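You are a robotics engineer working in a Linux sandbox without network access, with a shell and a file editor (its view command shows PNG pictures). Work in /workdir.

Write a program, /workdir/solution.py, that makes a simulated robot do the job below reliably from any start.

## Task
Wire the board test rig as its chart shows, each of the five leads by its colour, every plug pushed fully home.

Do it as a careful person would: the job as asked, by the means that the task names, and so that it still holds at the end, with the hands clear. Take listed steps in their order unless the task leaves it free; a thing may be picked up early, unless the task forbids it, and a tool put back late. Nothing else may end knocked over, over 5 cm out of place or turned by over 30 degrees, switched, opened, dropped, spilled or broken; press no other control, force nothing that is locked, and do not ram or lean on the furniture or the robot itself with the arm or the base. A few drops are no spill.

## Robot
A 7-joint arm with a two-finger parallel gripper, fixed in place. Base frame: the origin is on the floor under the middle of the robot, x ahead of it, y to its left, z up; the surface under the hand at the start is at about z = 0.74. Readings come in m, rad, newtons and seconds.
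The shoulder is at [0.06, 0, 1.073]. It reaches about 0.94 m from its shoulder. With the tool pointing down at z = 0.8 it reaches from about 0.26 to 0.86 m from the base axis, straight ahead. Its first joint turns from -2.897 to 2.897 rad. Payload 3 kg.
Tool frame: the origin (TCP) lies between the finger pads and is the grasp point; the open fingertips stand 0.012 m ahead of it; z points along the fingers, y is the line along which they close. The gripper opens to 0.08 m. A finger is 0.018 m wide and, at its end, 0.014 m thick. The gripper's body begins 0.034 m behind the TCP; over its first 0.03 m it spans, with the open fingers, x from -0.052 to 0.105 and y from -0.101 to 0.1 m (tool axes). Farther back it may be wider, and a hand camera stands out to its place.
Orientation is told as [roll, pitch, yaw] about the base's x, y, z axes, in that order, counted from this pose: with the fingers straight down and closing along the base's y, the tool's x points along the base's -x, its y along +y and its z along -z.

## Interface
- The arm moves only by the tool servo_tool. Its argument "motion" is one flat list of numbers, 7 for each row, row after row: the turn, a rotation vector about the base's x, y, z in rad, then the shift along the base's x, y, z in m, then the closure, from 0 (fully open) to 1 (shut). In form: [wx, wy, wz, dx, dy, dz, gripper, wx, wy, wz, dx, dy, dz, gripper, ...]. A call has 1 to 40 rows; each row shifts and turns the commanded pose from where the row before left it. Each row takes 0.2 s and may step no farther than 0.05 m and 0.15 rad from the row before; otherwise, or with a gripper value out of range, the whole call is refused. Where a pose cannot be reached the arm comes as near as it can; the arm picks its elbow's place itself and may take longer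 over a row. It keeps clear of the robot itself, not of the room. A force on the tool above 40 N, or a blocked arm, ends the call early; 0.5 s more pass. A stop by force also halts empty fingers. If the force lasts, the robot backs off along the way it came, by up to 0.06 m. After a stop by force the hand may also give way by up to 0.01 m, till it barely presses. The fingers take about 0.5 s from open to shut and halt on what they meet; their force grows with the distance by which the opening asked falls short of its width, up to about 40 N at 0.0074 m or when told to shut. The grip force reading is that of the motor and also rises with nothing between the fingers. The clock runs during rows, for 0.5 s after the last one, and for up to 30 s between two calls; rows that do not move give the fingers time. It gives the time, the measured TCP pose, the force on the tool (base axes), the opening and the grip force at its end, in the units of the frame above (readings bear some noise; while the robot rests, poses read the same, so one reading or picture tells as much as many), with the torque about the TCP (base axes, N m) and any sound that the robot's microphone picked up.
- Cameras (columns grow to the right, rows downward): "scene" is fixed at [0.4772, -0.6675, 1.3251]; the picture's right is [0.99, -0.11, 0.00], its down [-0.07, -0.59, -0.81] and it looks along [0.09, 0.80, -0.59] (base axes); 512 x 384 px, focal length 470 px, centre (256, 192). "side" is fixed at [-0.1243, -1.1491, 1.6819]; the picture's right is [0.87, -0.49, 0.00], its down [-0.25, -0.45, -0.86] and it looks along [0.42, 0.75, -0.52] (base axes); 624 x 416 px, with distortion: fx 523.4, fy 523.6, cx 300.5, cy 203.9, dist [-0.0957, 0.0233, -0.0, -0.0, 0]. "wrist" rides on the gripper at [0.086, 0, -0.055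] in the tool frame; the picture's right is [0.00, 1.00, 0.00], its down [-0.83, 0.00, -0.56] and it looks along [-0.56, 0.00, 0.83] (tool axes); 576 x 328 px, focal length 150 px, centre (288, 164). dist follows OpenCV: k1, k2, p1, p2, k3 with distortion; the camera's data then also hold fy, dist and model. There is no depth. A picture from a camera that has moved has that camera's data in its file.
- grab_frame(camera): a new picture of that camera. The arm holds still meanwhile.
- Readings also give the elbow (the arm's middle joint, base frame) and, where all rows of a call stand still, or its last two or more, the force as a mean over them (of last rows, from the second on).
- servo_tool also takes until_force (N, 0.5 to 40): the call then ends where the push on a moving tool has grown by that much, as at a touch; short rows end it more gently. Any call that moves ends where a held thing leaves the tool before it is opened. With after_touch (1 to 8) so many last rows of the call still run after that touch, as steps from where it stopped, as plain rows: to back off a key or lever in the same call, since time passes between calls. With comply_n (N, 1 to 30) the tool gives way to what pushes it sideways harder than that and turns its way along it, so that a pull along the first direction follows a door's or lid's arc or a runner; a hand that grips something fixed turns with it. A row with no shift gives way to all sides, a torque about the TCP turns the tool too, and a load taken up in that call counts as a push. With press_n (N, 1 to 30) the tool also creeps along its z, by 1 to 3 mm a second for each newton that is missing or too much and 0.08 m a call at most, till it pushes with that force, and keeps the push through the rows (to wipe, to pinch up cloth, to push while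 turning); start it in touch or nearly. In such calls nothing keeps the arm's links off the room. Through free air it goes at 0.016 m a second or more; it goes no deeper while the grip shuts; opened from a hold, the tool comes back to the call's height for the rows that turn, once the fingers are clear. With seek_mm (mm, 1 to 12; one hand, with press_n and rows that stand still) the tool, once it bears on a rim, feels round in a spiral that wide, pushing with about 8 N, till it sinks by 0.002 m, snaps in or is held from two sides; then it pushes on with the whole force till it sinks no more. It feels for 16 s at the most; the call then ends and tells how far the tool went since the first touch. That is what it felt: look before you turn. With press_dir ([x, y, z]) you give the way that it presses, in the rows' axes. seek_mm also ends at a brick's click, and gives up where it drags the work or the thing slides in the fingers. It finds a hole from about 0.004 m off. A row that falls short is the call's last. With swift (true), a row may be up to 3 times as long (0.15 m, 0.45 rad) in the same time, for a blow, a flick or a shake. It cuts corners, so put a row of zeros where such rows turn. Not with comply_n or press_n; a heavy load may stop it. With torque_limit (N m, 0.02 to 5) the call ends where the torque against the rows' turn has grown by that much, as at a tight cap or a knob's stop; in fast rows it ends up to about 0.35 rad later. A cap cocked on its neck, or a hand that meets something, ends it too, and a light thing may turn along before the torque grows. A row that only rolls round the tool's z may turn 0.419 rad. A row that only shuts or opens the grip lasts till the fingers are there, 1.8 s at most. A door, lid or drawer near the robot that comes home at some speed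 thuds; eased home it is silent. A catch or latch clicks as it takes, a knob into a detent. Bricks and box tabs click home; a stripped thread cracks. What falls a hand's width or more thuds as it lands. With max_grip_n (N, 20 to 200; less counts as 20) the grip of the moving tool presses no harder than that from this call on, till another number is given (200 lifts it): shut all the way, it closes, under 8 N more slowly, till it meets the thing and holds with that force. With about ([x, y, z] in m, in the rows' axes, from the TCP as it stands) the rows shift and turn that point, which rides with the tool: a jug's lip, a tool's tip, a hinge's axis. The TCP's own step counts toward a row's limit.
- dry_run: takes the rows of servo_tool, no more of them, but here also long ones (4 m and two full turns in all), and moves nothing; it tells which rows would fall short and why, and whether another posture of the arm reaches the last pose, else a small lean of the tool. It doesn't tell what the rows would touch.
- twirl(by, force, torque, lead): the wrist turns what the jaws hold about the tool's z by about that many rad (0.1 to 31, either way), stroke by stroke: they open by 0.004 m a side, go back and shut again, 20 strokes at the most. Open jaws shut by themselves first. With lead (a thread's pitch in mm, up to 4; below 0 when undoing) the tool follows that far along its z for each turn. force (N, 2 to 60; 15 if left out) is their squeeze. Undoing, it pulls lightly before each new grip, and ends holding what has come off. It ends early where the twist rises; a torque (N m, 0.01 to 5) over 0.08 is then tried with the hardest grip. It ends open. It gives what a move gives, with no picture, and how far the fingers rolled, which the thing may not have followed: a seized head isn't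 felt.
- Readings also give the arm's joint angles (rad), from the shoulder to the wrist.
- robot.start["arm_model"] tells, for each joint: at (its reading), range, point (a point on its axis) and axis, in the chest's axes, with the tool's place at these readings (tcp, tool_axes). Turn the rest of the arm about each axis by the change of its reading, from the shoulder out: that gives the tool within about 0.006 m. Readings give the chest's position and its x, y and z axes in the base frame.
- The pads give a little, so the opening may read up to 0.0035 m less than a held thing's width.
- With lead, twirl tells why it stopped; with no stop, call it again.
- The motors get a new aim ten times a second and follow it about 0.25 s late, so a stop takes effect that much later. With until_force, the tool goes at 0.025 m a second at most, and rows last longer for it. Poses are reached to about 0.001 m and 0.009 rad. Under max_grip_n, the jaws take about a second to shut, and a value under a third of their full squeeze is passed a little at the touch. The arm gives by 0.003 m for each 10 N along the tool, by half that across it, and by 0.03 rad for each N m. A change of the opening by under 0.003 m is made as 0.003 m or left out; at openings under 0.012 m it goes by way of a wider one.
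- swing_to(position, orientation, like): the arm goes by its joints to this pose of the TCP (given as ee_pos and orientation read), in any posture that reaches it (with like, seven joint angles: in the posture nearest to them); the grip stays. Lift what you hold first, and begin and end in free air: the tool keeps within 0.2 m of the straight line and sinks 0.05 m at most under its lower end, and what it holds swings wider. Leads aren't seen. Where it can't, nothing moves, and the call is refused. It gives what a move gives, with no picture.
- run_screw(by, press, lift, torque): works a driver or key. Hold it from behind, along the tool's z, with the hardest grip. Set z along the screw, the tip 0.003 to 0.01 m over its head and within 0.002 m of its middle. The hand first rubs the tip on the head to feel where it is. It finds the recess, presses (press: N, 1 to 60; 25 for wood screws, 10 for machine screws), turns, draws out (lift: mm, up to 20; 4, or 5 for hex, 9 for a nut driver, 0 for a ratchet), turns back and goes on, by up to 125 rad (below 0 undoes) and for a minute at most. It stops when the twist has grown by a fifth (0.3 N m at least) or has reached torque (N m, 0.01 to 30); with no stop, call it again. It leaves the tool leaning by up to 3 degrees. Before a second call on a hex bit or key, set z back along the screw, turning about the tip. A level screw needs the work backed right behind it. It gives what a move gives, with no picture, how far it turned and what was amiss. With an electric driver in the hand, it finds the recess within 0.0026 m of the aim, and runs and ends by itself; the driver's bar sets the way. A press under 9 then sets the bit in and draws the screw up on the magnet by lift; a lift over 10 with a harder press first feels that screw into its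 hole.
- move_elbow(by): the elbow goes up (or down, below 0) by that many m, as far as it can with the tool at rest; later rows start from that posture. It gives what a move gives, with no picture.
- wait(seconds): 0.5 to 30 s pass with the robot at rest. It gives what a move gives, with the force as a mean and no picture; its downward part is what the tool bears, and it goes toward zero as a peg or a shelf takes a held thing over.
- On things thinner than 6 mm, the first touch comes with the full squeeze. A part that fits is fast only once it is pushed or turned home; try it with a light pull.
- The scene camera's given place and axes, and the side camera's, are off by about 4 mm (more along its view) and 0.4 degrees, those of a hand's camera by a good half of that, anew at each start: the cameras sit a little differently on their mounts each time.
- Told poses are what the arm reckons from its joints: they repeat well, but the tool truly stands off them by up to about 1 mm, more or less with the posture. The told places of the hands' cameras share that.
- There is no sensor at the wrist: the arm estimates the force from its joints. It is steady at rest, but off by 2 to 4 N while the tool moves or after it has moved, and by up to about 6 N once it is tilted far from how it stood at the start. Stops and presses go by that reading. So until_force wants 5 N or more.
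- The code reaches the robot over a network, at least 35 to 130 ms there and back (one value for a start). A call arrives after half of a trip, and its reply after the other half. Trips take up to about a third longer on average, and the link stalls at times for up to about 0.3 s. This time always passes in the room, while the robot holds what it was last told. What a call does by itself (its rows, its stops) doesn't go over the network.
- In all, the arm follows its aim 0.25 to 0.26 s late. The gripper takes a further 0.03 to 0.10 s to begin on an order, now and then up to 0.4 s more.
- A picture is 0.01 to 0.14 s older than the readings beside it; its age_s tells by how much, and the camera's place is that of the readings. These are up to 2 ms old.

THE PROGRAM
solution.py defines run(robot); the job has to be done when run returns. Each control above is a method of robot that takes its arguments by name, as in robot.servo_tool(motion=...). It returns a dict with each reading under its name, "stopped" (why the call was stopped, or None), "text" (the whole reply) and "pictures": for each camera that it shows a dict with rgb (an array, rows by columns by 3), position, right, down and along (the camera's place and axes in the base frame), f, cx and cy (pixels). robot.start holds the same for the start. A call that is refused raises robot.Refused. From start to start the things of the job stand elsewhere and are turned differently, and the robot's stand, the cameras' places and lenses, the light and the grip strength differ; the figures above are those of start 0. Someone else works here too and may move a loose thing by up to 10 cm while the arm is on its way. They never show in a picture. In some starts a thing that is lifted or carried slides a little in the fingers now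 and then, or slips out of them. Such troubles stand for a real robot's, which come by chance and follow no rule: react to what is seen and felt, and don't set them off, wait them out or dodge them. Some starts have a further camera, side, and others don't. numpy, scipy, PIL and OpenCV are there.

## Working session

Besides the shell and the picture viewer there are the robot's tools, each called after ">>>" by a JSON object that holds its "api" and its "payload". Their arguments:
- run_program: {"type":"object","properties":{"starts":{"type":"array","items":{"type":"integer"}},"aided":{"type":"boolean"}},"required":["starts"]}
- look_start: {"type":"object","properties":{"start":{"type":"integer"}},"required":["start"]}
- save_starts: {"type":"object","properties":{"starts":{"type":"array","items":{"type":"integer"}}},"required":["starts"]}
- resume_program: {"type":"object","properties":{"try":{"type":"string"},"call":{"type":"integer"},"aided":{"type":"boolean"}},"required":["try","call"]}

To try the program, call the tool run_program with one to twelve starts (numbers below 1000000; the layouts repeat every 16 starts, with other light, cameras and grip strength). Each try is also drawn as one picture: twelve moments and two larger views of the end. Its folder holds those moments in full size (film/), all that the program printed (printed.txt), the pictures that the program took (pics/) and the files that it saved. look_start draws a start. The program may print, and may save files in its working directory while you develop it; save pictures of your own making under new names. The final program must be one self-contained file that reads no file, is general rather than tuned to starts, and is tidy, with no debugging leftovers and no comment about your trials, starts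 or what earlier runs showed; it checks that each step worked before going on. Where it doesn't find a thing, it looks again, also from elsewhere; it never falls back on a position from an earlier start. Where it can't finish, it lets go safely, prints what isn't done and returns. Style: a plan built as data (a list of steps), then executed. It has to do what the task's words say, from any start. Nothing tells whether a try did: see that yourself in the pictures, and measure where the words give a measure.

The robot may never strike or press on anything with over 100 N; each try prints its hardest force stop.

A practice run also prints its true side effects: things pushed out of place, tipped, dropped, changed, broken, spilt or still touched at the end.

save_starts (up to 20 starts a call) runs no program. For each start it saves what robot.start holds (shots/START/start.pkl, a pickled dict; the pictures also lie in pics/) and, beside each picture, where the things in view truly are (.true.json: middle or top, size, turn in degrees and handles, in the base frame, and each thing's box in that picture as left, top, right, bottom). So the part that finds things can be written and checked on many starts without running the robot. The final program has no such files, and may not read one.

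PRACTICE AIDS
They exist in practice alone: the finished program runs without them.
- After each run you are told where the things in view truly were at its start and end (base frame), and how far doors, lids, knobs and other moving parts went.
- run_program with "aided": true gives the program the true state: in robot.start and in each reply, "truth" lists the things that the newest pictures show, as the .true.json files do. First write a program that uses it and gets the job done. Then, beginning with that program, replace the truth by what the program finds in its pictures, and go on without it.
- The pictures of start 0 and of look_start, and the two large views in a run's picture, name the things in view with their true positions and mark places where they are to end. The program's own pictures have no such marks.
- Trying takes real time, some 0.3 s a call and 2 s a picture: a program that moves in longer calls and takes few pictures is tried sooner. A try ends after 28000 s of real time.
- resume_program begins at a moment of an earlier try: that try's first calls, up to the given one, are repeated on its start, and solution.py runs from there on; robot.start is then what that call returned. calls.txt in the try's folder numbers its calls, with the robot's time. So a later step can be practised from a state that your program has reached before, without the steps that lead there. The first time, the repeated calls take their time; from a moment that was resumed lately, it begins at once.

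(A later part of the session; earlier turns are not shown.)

View /workdir/v/m.png

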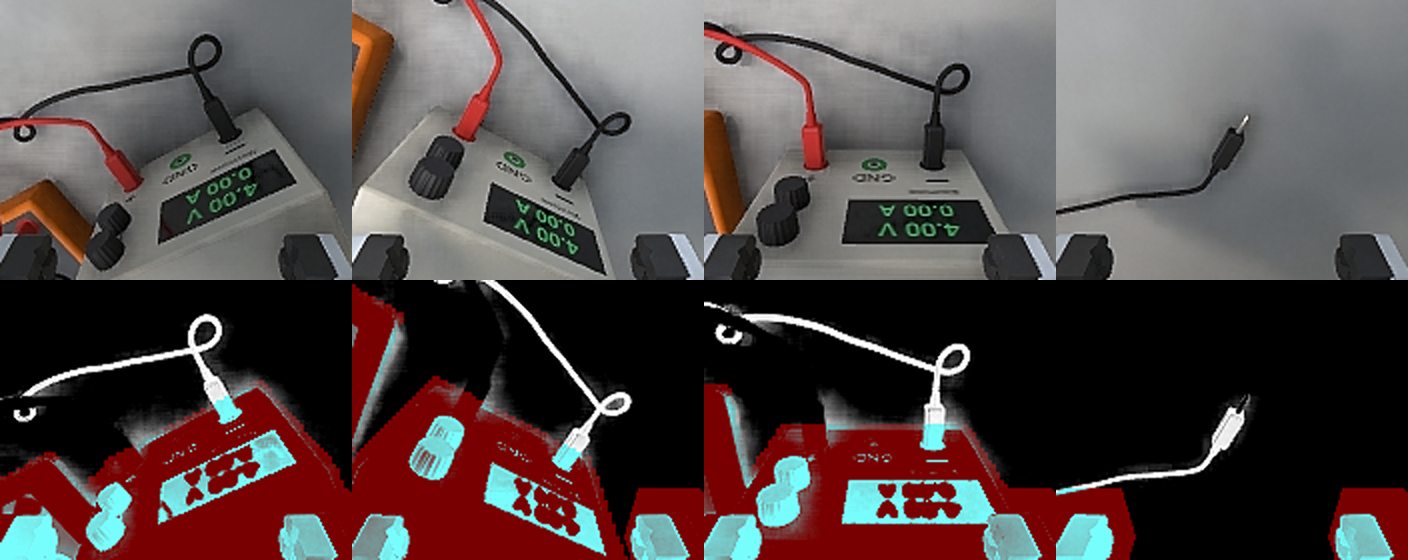

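```bash
cd /workdir && ls && wc -l src/* && cat build.sh && cat src/a_head.py src/b_geom.py
```

```text
base0.py
base1.py
build.sh
dev.py
dev_hook.py
dev_truth.py
exp.py
exp_job.py
exp_truth.py
he0.pkl
hv.py
lay.py
lib.py
mkres.py
mont.py
old_g_eyes.py
old_h_job.py
pics
pl.sh
runs
shots
show.py
solution.py
src
start0
t.py
t1.py
t2.py
t_ck.py
t_ck2.py
t_cl.py
t_tr.py
t_v.py
tools.py
v
  112 src/a_head.py
  218 src/b_geom.py
  123 src/c_rig.py
  116 src/c_room.py
  115 src/d_arm.py
   76 src/e_survey.py
  268 src/f_plugs.py
  134 src/g_eyes.py
  463 src/h_job.py
 1625 total
#!/bin/bash
# ./build.sh final -> solution.py without "# dev" lines ; ./build.sh dev [FILE] -> sources + dev hook (+ FILE)
cd /workdir
if [ "$1" = final ]; then cat src/*.py | grep -v '  # dev$' > solution.py; else cat src/*.py dev_hook.py $2 > solution.py; fi
cat src/*.py | grep -v '  # dev$' > lib.py
python3 -c "import solution"
"""Wire the board test rig as its chart shows.

The wrist camera finds the five instruments and their sockets, which also calibrates the camera.
Each plug is then found, fitted in 3-D, picked up, measured in the fingers, pushed home by feel and checked by eye.
"""
import itertools
import math
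from dataclasses import dataclass, replace
from functools import cached_property

import cv2
import numpy as np
from scipy import ndimage
from scipy.optimize import least_squares
from scipy.spatial.transform import Rotation

MM = 0.001
UP = np.array([0.0, 0.0, 1.0])
TABLE_Z = 0.74
rad = math.radians

# ---------------------------------------------------------------- what the things look like

GREY, WHITE, DARK, METAL = (150, 150, 150), (235, 235, 232), (40, 40, 42), (170, 170, 170)
RED, GREEN, ORANGE, BEIGE = (200, 50, 50), (50, 130, 70), (215, 115, 45), (175, 170, 152)


@dataclass(frozen=True)
class Socket:
    """A socket in its instrument's axes (mm): depth behind the front, left of the middle, height."""
    place: tuple
    kind: str
    on_top: bool = False
    colour: tuple = DARK


@dataclass(frozen=True)
class Instrument:
    """A box of size (depth, width, height) in mm, with its usual place (depth, left) beside the meter.

    Marks on its top are (near, far, right, left, colour); juts are boxes (low, high) that stand out from it.
    """
    size: tuple
    colour: tuple
    row_place: tuple
    marks: tuple
    sockets: dict
    juts: tuple = ()


INSTRUMENTS = {
    "supply": Instrument(
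        (150, 130, 110), BEIGE, (29, 150), ((50, 130, -42, 42, (130, 127, 114)),),
        {"-": Socket((0, 38, 26.2), "banana"), "GND": Socket((0, 0, 26.2), "banana", colour=GREEN),
         "+": Socket((0, -38, 26.2), "banana", colour=RED)},
        (((-15, -53, 55), (0, -31, 102)),)),
    "meter": Instrument(
        (158, 90, 37), ORANGE, (0, 0),
        ((6, 152, -41, 41, (75, 75, 80)), (118, 147, -34, 34, (170, 185, 155)), (59, 101, -21, 21, (50, 50, 52))),
        {"A": Socket((17, 29, 36.5), "banana", True, RED), "COM": Socket((17, 0, 36.5), "banana", True),
         "V": Socket((17, -29, 36.5), "banana", True, RED)},
        (((54, -26, 37), (106, 26, 52)),)),
    "board": Instrument(
        (110, 140, 28), (115, 117, 125), (9, -160),
        ((52, 102, -52, 52, (50, 85, 55)), (60, 92, 50, 64, WHITE), (60, 92, -64, -50, WHITE), (6, 14, -55, -29, WHITE)),
        {"BAT+": Socket((16, 48.2, 28.5), "banana", True, RED), "BAT-": Socket((16, 10, 28.5), "banana", True),
         "USB": Socket((0, -42, 13.3), "small")},
        (((50, -66, 28), (104, 66, 46)),)),
    "tester": Instrument(
        (55, 92, 30), (60, 60, 62), (19, -325),
        ((27, 50, -29, 29, (35, 40, 55)), (7, 15, 9, 35, (190, 190, 190)), (7, 15, -29, -15, (190, 190, 190))),
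        {"OUT": Socket((0, 22, 13.3), "wide"), "IN": Socket((0, -22, 13.3), "small")}),
    "hub": Instrument(
        (70, 84, 34), WHITE, (19, -445), (),
        {"5V": Socket((0, 20, 14.2), "wide"), "9V": Socket((0, -20, 14.2), "wide")}),
}
PORT_OPENINGS = {"wide": (12.8, 5.2), "small": (9.0, 3.0)}
CHART_BOX = (165, -520, 0), (330, 300, 280)


@dataclass(frozen=True)
class PlugKind:
    """Length, width and height (m) of a plug's body and of its pin."""
    name: str
    body: tuple
    pin: tuple


PLUG_KINDS = {kind.name: kind for kind in (
    PlugKind("banana", (0.028, 0.0111, 0.0111), (0.014, 0.004, 0.004)),
    PlugKind("wide", (0.025, 0.0151, 0.0083), (0.010, 0.012, 0.0045)),
    PlugKind("small", (0.024, 0.012, 0.0073), (0.007, 0.0083, 0.0025)))}
CABLE = PlugKind("cable", (0.016, 0.0038, 0.0038), (0.0, 0.0, 0.0))


@dataclass(frozen=True)
class Lead:
    """A lead's colour, its length (m), and the two sockets that the chart gives it."""
    name: str
    colour: tuple
    length: float
    ends: tuple


CHART = {lead.name: lead for lead in (
    Lead("black", DARK, 0.52, (("supply", "-"), ("board", "BAT-"))),
    Lead("red", (173, 49, 45), 0.31, (("supply", "+"), ("meter", "A"))),
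    Lead("yellow", (203, 165, 37), 0.34, (("meter", "COM"), ("board", "BAT+"))),
    Lead("blue", (58, 88, 157), 0.32, (("board", "USB"), ("tester", "OUT"))),
    Lead("white", WHITE, 0.32, (("tester", "IN"), ("hub", "5V"))))}
LEAD_IN = {end: lead for lead in CHART.values() for end in lead.ends}


# ---------------------------------------------------------------- geometry and pictures

FINGERS_DOWN = np.diag([-1.0, 1.0, -1.0])


def unit(vector):
    return np.asarray(vector, float) / np.linalg.norm(vector)


def heading(angle):
    return np.array([math.cos(angle), math.sin(angle), 0.0])


def bearing(vector):
    return math.atan2(vector[1], vector[0])


def wrap(angle):
    return (angle + math.pi) % (2 * math.pi) - math.pi


def turn(rotation_vector):
    return Rotation.from_rotvec(rotation_vector).as_matrix()


def turn_between(start, end):
    return Rotation.from_matrix(end @ start.T).as_rotvec()


@dataclass(frozen=True)
class Pose:
    """A pose of the tool. At yaw 0 the camera is on the robot's side; a positive tilt lowers the camera."""
    point: np.ndarray
    yaw: float
    tilt: float = 0.0

    @property
    def axes(self):
        return turn(UP * self.yaw) @ turn([0.0, -self.tilt, 0.0]) @ FINGERS_DOWN

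    def shifted(self, shift):
        return replace(self, point=self.point + shift)

    def at_height(self, height):
        return self.shifted(UP * (height - self.point[2]))

    def within_wrist(self):
        """The same pose, with the yaw that lies nearest to the middle of the wrist's range."""
        middle = bearing(self.point) + rad(45)
        return replace(self, yaw=middle + wrap(self.yaw - middle))

    def toward(self, other, share):
        return Pose(self.point + (other.point - self.point) * share, self.yaw + (other.yaw - self.yaw) * share,
                    self.tilt + (other.tilt - self.tilt) * share)


def between(start, end, step, swing):
    """Poses after start up to end, at most step (m) and swing (rad) apart."""
    angle = math.hypot(end.yaw - start.yaw, end.tilt - start.tilt)
    count = max(1, math.ceil(max(np.linalg.norm(end.point - start.point) / step, angle / swing)))
    return [start.toward(end, k / count) for k in range(1, count + 1)]


@dataclass(frozen=True)
class Plug:
    """A plug's pose: the middle of its body's front, its pin's bearing and dip below level, and its roll."""
    kind: PlugKind
    shoulder: np.ndarray
    yaw: float
    dip: float = 0.0
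    roll: float = 0.0

    @cached_property
    def axes(self):
        """Columns: along the pin, to its left, and above it."""
        return Rotation.from_euler("xyz", (self.roll, self.dip, self.yaw)).as_matrix()

    def point(self, ahead, left=0.0, above=0.0):
        return self.shoulder + self.axes @ (ahead, left, above)

    @property
    def middle(self):
        return self.point(-self.kind.body[0] / 2)

    def shifted(self, shift):
        return replace(self, shoulder=self.shoulder + shift)

    @classmethod
    def about(cls, kind, middle, *angles):
        """The plug whose body has its middle there."""
        plug = cls(kind, np.asarray(middle, float), *angles)
        return plug.shifted(plug.axes[:, 0] * kind.body[0] / 2)


@dataclass(frozen=True)
class Hold:
    """How a plug sits in the fingers: its shoulder in the tool's axes, and its pin's slope from the tool's x to z."""
    shoulder: np.ndarray
    slope: float

    @classmethod
    def of(cls, slope, back, above):
        """The hold whose grasp point lies back from the plug's shoulder and above its axis."""
        along = np.array([math.cos(slope), 0.0, math.sin(slope)])
        down = np.array([-along[2], 0.0, along[0]]) * math.copysign(1.0, along[0])
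        return cls(along * back + down * above, slope)

    def as_gripped(self, tool, plug):
        """This hold as it turns out when the tool, where it is, closes on the plug."""
        return replace(self, shoulder=tool.axes.T @ (plug.shoulder - tool.point) * (1, 0, 1))

    def pose_for(self, plug):
        """The tool's pose that goes with this pose of the plug."""
        if self.slope < math.pi / 2:
            pose = Pose(plug.shoulder, plug.yaw + math.pi, plug.dip - self.slope)
        else:
            pose = Pose(plug.shoulder, plug.yaw, math.pi - self.slope - plug.dip)
        return pose.shifted(-pose.axes @ self.shoulder).within_wrist()

    def plug_at(self, pose, kind):
        """The plug's pose that goes with this pose of the tool."""
        shoulder = pose.point + pose.axes @ self.shoulder
        if self.slope < math.pi / 2:
            return Plug(kind, shoulder, pose.yaw + math.pi, pose.tilt + self.slope)
        return Plug(kind, shoulder, pose.yaw, math.pi - self.slope - pose.tilt)


CAMERA_PLACE = np.array([0.086, 0.0, -0.055])
CAMERA_SLANT = rad(34.2)
CAMERA_AXES = np.array([[0.0, 1.0, 0.0], [-math.cos(CAMERA_SLANT), 0.0, -math.sin(CAMERA_SLANT)],
                        [-math.sin(CAMERA_SLANT), 0.0, math.cos(CAMERA_SLANT)]])


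def looking_at(target, yaw, slant, distance):
    """The tool pose whose camera sees target from that distance, slant off the vertical, in the picture's middle."""
    sight = heading(yaw) * math.sin(slant) - UP * math.cos(slant)
    pose = Pose(target - sight * distance, yaw, slant - CAMERA_SLANT)
    return pose.shifted(-pose.axes @ CAMERA_PLACE).within_wrist()


def bench_colour(pixels):
    """The commonest light, nearly grey colour: the bench's."""
    light = pixels.mean(axis=1)
    tint = (pixels[:, [0, 2]] + 5) / (pixels[:, 1:2] + 5)
    chosen = (np.abs(tint - 1).max(axis=1) < 0.35) & (light > 0.6 * np.percentile(light, 80))
    return np.median(pixels[chosen] if chosen.any() else pixels, axis=0).astype(np.float32)


def tones(rgb):
    """Brightness and two colour differences, weighted for matching drawings against pictures."""
    return rgb @ np.float32([[0.2, 1.0, 0.5], [0.3, -1.0, 0.5], [0.1, 0.0, -1.0]])


class View:
    """A wrist picture with the camera's pose, corrected by the mount's error (shift, turn) in the camera's axes."""

    def __init__(self, picture, mount, opening):
        self.focal = picture["f"]
        self.middle = np.array([picture["cx"], picture["cy"]]) - 0.5
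        self.told_place = np.array(picture["position"], float)
        self.told_axes = Rotation.from_matrix([picture["right"], picture["down"], picture["along"]]).as_matrix()
        self.correct(mount)
        rgb = np.asarray(picture["rgb"], np.float32)
        self.room = self.clear_of_hand(rgb.shape[:2], opening)
        gain = GREY[0] / bench_colour(rgb[self.room > 0])
        self.rgb, self.brightest = rgb * gain, 248 * gain.mean()

    def correct(self, mount):
        self.place = self.told_place + self.told_axes.T @ mount[:3]
        self.axes = turn(mount[3:]) @ self.told_axes

    def project(self, points):
        local = (points - self.place) @ self.axes.T
        return self.middle + self.focal * local[..., :2] / np.maximum(local[..., 2:], 1e-4)

    def ray(self, pixels):
        flat = (np.asarray(pixels, float) - self.middle) / self.focal
        return np.concatenate([flat, np.ones_like(flat[..., :1])], -1) @ self.axes

    def sample(self, image, points, outside=0.0):
        """The values of image (this view's size) at a 2-D array of points."""
        pixels = self.project(points).astype(np.float32)
        return cv2.remap(image, pixels[..., 0], pixels[..., 1], cv2.INTER_LINEAR, borderValue=(outside,) * 3)

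    def clear_of_hand(self, shape, opening):
        """1 where the picture shows the room, 0 where it shows the fingers or the gripper's body."""
        mask = np.ones(shape, np.uint8)
        for side in (-1, 1):
            corners = [(x, side * (opening / 2 + y), z) for x in (-0.012, 0.013)
                       for y, z in ((-0.003, 0.016), (0.017, 0.016), (-0.003, -0.036), (0.032, -0.036))]
            local = (np.array(corners) - CAMERA_PLACE) @ CAMERA_AXES.T
            outline = self.middle + self.focal * local[:, :2] / local[:, 2:]
            cv2.fillConvexPoly(mask, cv2.convexHull(outline.round().astype(np.int32)), 0)
        mask[int(self.middle[1] + 0.62 * self.focal):] = 0
        return mask.astype(np.float32)


def plane(origin, row_axis, column_axis, rows, columns):
    """Points of a plane as a 2-D array, at the given distances along its two axes."""
    return origin + rows[:, None, None] * row_axis + columns[None, :, None] * column_axis


def span(low, high, step):
    return low + step * np.arange(round((high - low) / step) + 1)


def best_match(image, template):
    """The correlation of the best match and its (row, column), to a fraction of a cell."""
    score = cv2.matchTemplate(image, template, cv2.TM_CCOEFF_NORMED)
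    peak = np.array(np.unravel_index(score.argmax(), score.shape))
    place = peak.astype(float)
    for axis, step in enumerate(np.eye(2, dtype=int)):
        if 0 < peak[axis] < score.shape[axis] - 1:
            before, here, after = score[tuple(peak - step)], score[tuple(peak)], score[tuple(peak + step)]
            place[axis] += 0.5 * (before - after) / min(before - 2 * here + after, -1e-9)
    return float(score.max()), place
```

```bash
cd /workdir && cat src/c_room.py src/d_arm.py src/e_survey.py
```

```text
# ---------------------------------------------------------------- keeping clear of things

def block(xs, ys, zs, step=9):
    """Points (m) on the faces of a box whose extents are given in mm."""
    ticks = [np.linspace(low, high, math.ceil(abs(high - low) / step) + 1) for low, high in (xs, ys, zs)]
    grid = np.stack(np.meshgrid(*ticks, indexing="ij"), -1)
    skin = np.ones(grid.shape[:3], bool)
    skin[1:-1, 1:-1, 1:-1] = False
    return grid[skin] * MM


def rings(*sections):
    """Points (m) on circles round the tool's z, given as (z, radius) in mm."""
    return np.array([heading(angle) * radius + UP * z for z, radius in sections
                     for angle in np.radians(np.arange(0, 360, 15))]) * MM


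CAMERA_BODY = CAMERA_PLACE + block((-16, 16), (-14, 14), (-25, 1)) @ CAMERA_AXES
HAND_BODY = np.concatenate([
    block((-20, 20), (-102, 102), (-34, -55), 11), block((-31, 31), (-102, 102), (-58, -100), 16),
    block((-52, -30), (-16, 16), (-45, -81)), CAMERA_BODY,
    block((0, 88), (-30, 30), (-108, -150), 20) @ turn(UP * rad(135)),
    rings((-105, 46), (-125, 46), (-150, 70), (-180, 95), (-215, 100), (-260, 100))])
FINGER = np.concatenate([block((-9, 9), (0, 14), (12, -6), 6), block((-10, 10), (8, 27), (-20, -34))])


def finger_points(opening):
    finger = FINGER + (0.0, opening / 2, 0.0)
    return np.concatenate([finger, finger * (1, -1, 1)])


def cargo_points(hold, kind):
    """Points of a held plug in the tool's axes."""
    level = Pose(np.zeros(3), 0.0)
    plug = hold.plug_at(level, kind)
    return np.array([plug.point(ahead) for ahead in np.linspace(-kind.body[0], kind.pin[0], 6)]) @ level.axes


@dataclass(frozen=True)
class Box:
    origin: np.ndarray
    axes: np.ndarray
    low: np.ndarray
    high: np.ndarray

    @classmethod
    def on(cls, placement, low, high):
        return cls(placement.foot, placement.axes, np.array(low) * MM, np.array(high) * MM)

    @classmethod
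    def around(cls, plug):
        length, width, height = plug.kind.body
        return cls(plug.shoulder, plug.axes, -np.array([length + 0.012, width / 2, height / 2]),
                   np.array([0.0, width / 2, height / 2]))

    def distance(self, points):
        local = (points - self.origin) @ self.axes
        beyond = np.maximum(self.low - local, local - self.high)
        return np.linalg.norm(np.maximum(beyond, 0.0), axis=-1) + np.minimum(beyond.max(axis=-1), 0.0)

    def is_hit(self, place, rays, margin):
        """Which of the rays from place pass through the box."""
        start, inverse = (place - self.origin) @ self.axes, 1 / (rays @ self.axes + 1e-9)
        first, second = (self.low - margin - start) * inverse, (self.high + margin - start) * inverse
        return np.maximum(np.minimum(first, second).max(axis=-1), 0.0) < np.maximum(first, second).min(axis=-1)


class Room:
    """The bench, the instruments and the plugs that are already in their sockets."""

    def __init__(self, placements):
        self.placements = placements
        self.row = placements["meter"]
        self.table = float(np.mean([placement.foot[2] for placement in placements.values()]))
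        self.seated = {}
        self.fixtures = [Box.on(self.row, *CHART_BOX)]
        for name, placement in placements.items():
            depth, width, height = INSTRUMENTS[name].size
            case = (0, -width / 2, 0), (depth, width / 2, height)
            self.fixtures += [Box.on(placement, *extent) for extent in (case,) + INSTRUMENTS[name].juts]

    def seat(self, end, swivel=0.0):
        """The pose of a plug that is home in this socket. One that stands upright may be swivelled."""
        placement, socket = self.placements[end[0]], INSTRUMENTS[end[0]].sockets[end[1]]
        yaw, dip = (placement.yaw + math.pi + swivel, math.pi / 2) if socket.on_top else (placement.yaw, 0.0)
        return Plug(PLUG_KINDS[socket.kind], placement.point(socket.place), yaw, dip)

    def gap(self, points):
        """How near the points come to anything but the bench."""
        boxes = self.fixtures + [Box.around(plug) for plug in self.seated.values()]
        return min(box.distance(points).min() for box in boxes)

    def clearance(self, pose, opening, cargo=None):
        """How near the hand, and what it holds, comes to anything. The fingers may go down to the bench."""
        parts = [HAND_BODY, finger_points(opening)] + ([] if cargo is None else [cargo])
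        points = pose.point + np.concatenate(parts) @ pose.axes.T
        return min(self.gap(points), points[:len(HAND_BODY), 2].min() - self.table)

    def way_clear(self, poses, opening, cargo, margin):
        return all(self.clearance(pose, opening, cargo) >= margin
                   for start, end in zip(poses, poses[1:]) for pose in between(start, end, 0.015, 0.15))

    def route(self, start, goal, opening, floor, cargo=None):
        """The lowest clear way up, across and down to goal that crosses at least floor over the bench, or None."""
        ends = min(self.clearance(start, opening, cargo), self.clearance(goal, opening, cargo))
        margin = min(0.008, ends - 0.0015)
        for rise, pull in ((0, 0), (0.02, 0), (0, 0.05), (0.02, 0.05), (0.05, 0), (0.03, 0.1), (0.1, 0), (0.17, 0)):
            height = max(start.point[2], goal.point[2], self.table + floor) + rise
            out = -self.row.axes[:, 0] * pull
            way = [start.at_height(height), start.at_height(height).shifted(out),
                   goal.at_height(height).shifted(out), goal.at_height(height), goal]
            if self.way_clear([start] + way, opening, cargo, margin):
                return way
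        return None


# ---------------------------------------------------------------- the arm

FULL_OPENING = 0.08


class Trouble(Exception):
    """A step did not work."""


class Arm:
    """Moves the tool through Poses and keeps the newest readings."""

    def __init__(self, robot):
        self.robot = robot
        self.mount = np.zeros(6)
        self.width = FULL_OPENING
        self.aim = Pose(np.zeros(3), 0.0)
        self.first_joints = [float(angle) for angle in robot.start["joint angles"]]
        self.read(robot.start)
        self.take_measured()

    def read(self, reply):
        self.point = np.array(reply["ee_pos"], float)
        self.axes = Rotation.from_euler("xyz", reply["orientation"]).as_matrix() @ FINGERS_DOWN
        self.force = np.array(reply["force"], float)
        self.opening = reply["opening"]
        self.stopped = reply["stopped"]

    @property
    def pose(self):
        """The measured pose."""
        yaw = self.aim.yaw + wrap(bearing(self.axes[:, 1]) - math.pi / 2 - self.aim.yaw)
        fingers = self.axes[:, 2]
        return Pose(self.point, yaw, math.atan2(fingers @ heading(yaw), -fingers[2]))

    def take_measured(self):
        """Count the next rows from where the tool is."""
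        self.aim, self.aim_axes = self.pose, self.axes

    def rows(self, poses):
        """The rows that lead from pose to pose."""
        rows, point, axes = [], self.aim.point, self.aim_axes
        closure = min(1.0, max(0.0, 1 - self.width / FULL_OPENING))
        for pose in poses:
            rows += [*turn_between(axes, pose.axes), *(pose.point - point), closure]
            point, axes = pose.point, pose.axes
        return [float(x) for x in rows]

    def steps(self, poses, step, swing):
        return [pose for start, end in zip((self.aim, *poses), poses) for pose in between(start, end, step, swing)]

    def can_reach(self, *poses):
        """Whether the arm can follow this way from where it is."""
        try:
            reply = self.robot.dry_run(motion=self.rows(self.steps(poses, 0.4, 1.2)))
        except self.robot.Refused:
            return False
        return "fall short" not in reply["text"]

    def move(self, *poses, step=0.03, swing=0.11, **options):
        """Go through the poses. Gives False if the arm stopped or fell short on the way."""
        way = self.steps(poses, step, swing)
        if np.linalg.norm(turn_between(self.aim_axes, self.aim.axes)) > 0.03:
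            way = [self.aim] + way
        for first in range(0, len(way), 40):
            batch = way[first:first + 40]
            self.read(self.robot.servo_tool(motion=self.rows(batch), **options))
            self.aim, self.aim_axes = batch[-1], batch[-1].axes
            if self.stopped or self.is_off_aim():
                self.take_measured()
                return False
        return True

    def is_off_aim(self):
        yielded = np.linalg.norm(self.force) * 0.0006
        return (np.linalg.norm(self.point - self.aim.point) > 0.005 + yielded
                or np.linalg.norm(turn_between(self.axes, self.aim_axes)) > 0.08)

    def go(self, *poses, **options):
        if not self.move(*poses, **options):
            raise Trouble(self.stopped or "the arm fell short of its goal")

    def settle(self, goal):
        """Bring the measured pose to the goal."""
        self.go(goal, step=0.008, swing=0.05)
        for _ in range(3):
            if np.linalg.norm(self.point - goal.point) < 0.0004:
                break
            self.take_measured()
            self.go(goal)
        self.take_measured()

    def grip(self, width):
        self.width = width
        self.move(self.aim, self.aim, self.aim)

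    def is_holding(self):
        return self.width == 0 and self.opening > 0.001

    def unwind(self):
        """Keep the tool's pose, but take the posture nearest to the one in which the arm began."""
        orientation = Rotation.from_matrix(self.aim.axes @ FINGERS_DOWN).as_euler("xyz")
        try:
            self.read(self.robot.swing_to(position=self.aim.point.tolist(), orientation=orientation.tolist(),
                                          like=self.first_joints))
        except self.robot.Refused:
            return
        self.take_measured()

    def look(self):
        self.move(self.aim)
        picture = self.robot.grab_frame(camera="wrist")["pictures"]["wrist"]
        return View(picture, self.mount, self.opening)


# ---------------------------------------------------------------- finding the rig

def look_at(arm, room, target, yaw, slant, distance, floor=0.0):
    """A view of target, from farther off if the hand has no room, or None if the arm cannot get there."""
    for farther in np.arange(0.0, 0.13, 0.01):
        pose = looking_at(target, yaw, slant, distance + farther)
        if room.clearance(pose, arm.width) > 0.012:
            way = room.route(arm.aim, pose, arm.width, floor)
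            if way and arm.can_reach(*way):
                arm.go(*way)
                return arm.look()
            return None
    return None


def row_from(meter):
    return {name: Placement(meter.point((*model.row_place, 0)), meter.yaw) for name, model in INSTRUMENTS.items()}


def match_from_above(arm, name, guess, reach, turns):
    pose = looking_at(guess.point((30, 0, 30)), guess.yaw, rad(28), 0.3)
    if not arm.can_reach(pose):
        return 0.0, guess
    arm.go(pose)
    return match_top(arm.look(), INSTRUMENTS[name], guess, reach, turns, 1.5)


def find_row(arm):
    """Rough placements of all instruments, from the meter and the tester as seen from above."""
    for azimuth in (0.35, 0.0, 0.7, -0.35):
        arm.go(Pose(heading(azimuth) * 0.6 + UP * 1.08, azimuth, rad(-15)))
        guess = Placement(heading(azimuth) * 0.65 + UP * TABLE_Z, azimuth)
        score, meter = match_top(arm.look(), INSTRUMENTS["meter"], guess, 500, range(-70, 71, 5), 3.0)
        if score < 0.35:
            continue
        score, meter = match_from_above(arm, "meter", meter, 40, range(-8, 9))
        if score < 0.5:
            continue
        score, tester = match_from_above(arm, "tester", row_from(meter)["tester"], 21, (0,))
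        found, usual = tester.foot - meter.foot, np.array(INSTRUMENTS["tester"].row_place) * MM
        yaw = wrap(bearing(found) - bearing(usual))
        agrees = abs(np.linalg.norm(found) - np.linalg.norm(usual)) < 0.006 and abs(wrap(yaw - meter.yaw)) < rad(2.5)
        return row_from(Placement(meter.foot, yaw) if score > 0.25 and agrees else meter)
    raise Trouble("the rig was not found")


def socket_views(names, sides):
    """For each face that takes plugs: its instrument, its sockets' middle (mm), and a side and slant to see it from."""
    for name in names:
        model = INSTRUMENTS[name]
        for on_top in (True, False):
            places = [socket.place for socket in model.sockets.values() if socket.on_top == on_top]
            slant = 34 if on_top else 62 if model.size[2] > 60 else 50
            angles = [(side, slant) for side in sides] + ([(150, 0), (0, 55)] if on_top else [])
            for side, slant in angles if places else ():
                yield name, np.mean(places, axis=0), rad(side), rad(slant)


def survey(arm):
    """Measure every instrument by its sockets, and with them the camera's mount."""
    room, views = Room(find_row(arm)), []
    wanted = list(INSTRUMENTS)
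    for sides in ((-22, 22), (0, -35, 35), (-10, 10)):
        for name, middle, side, slant in socket_views(wanted, sides):
            placement = room.placements[name]
            views.append(look_at(arm, room, placement.point(middle), placement.yaw + side, slant, 0.135))
        placements = room.placements
        for reach in (9, 3):
            placements, arm.mount, counts = adjust([view for view in views if view], placements, arm.mount, reach)
        room = Room(placements)
        wanted = [name for name, count in counts.items() if count < 4]
        if not wanted:
            return room
    raise Trouble("the sockets of these were not found: " + ", ".join(wanted))
```

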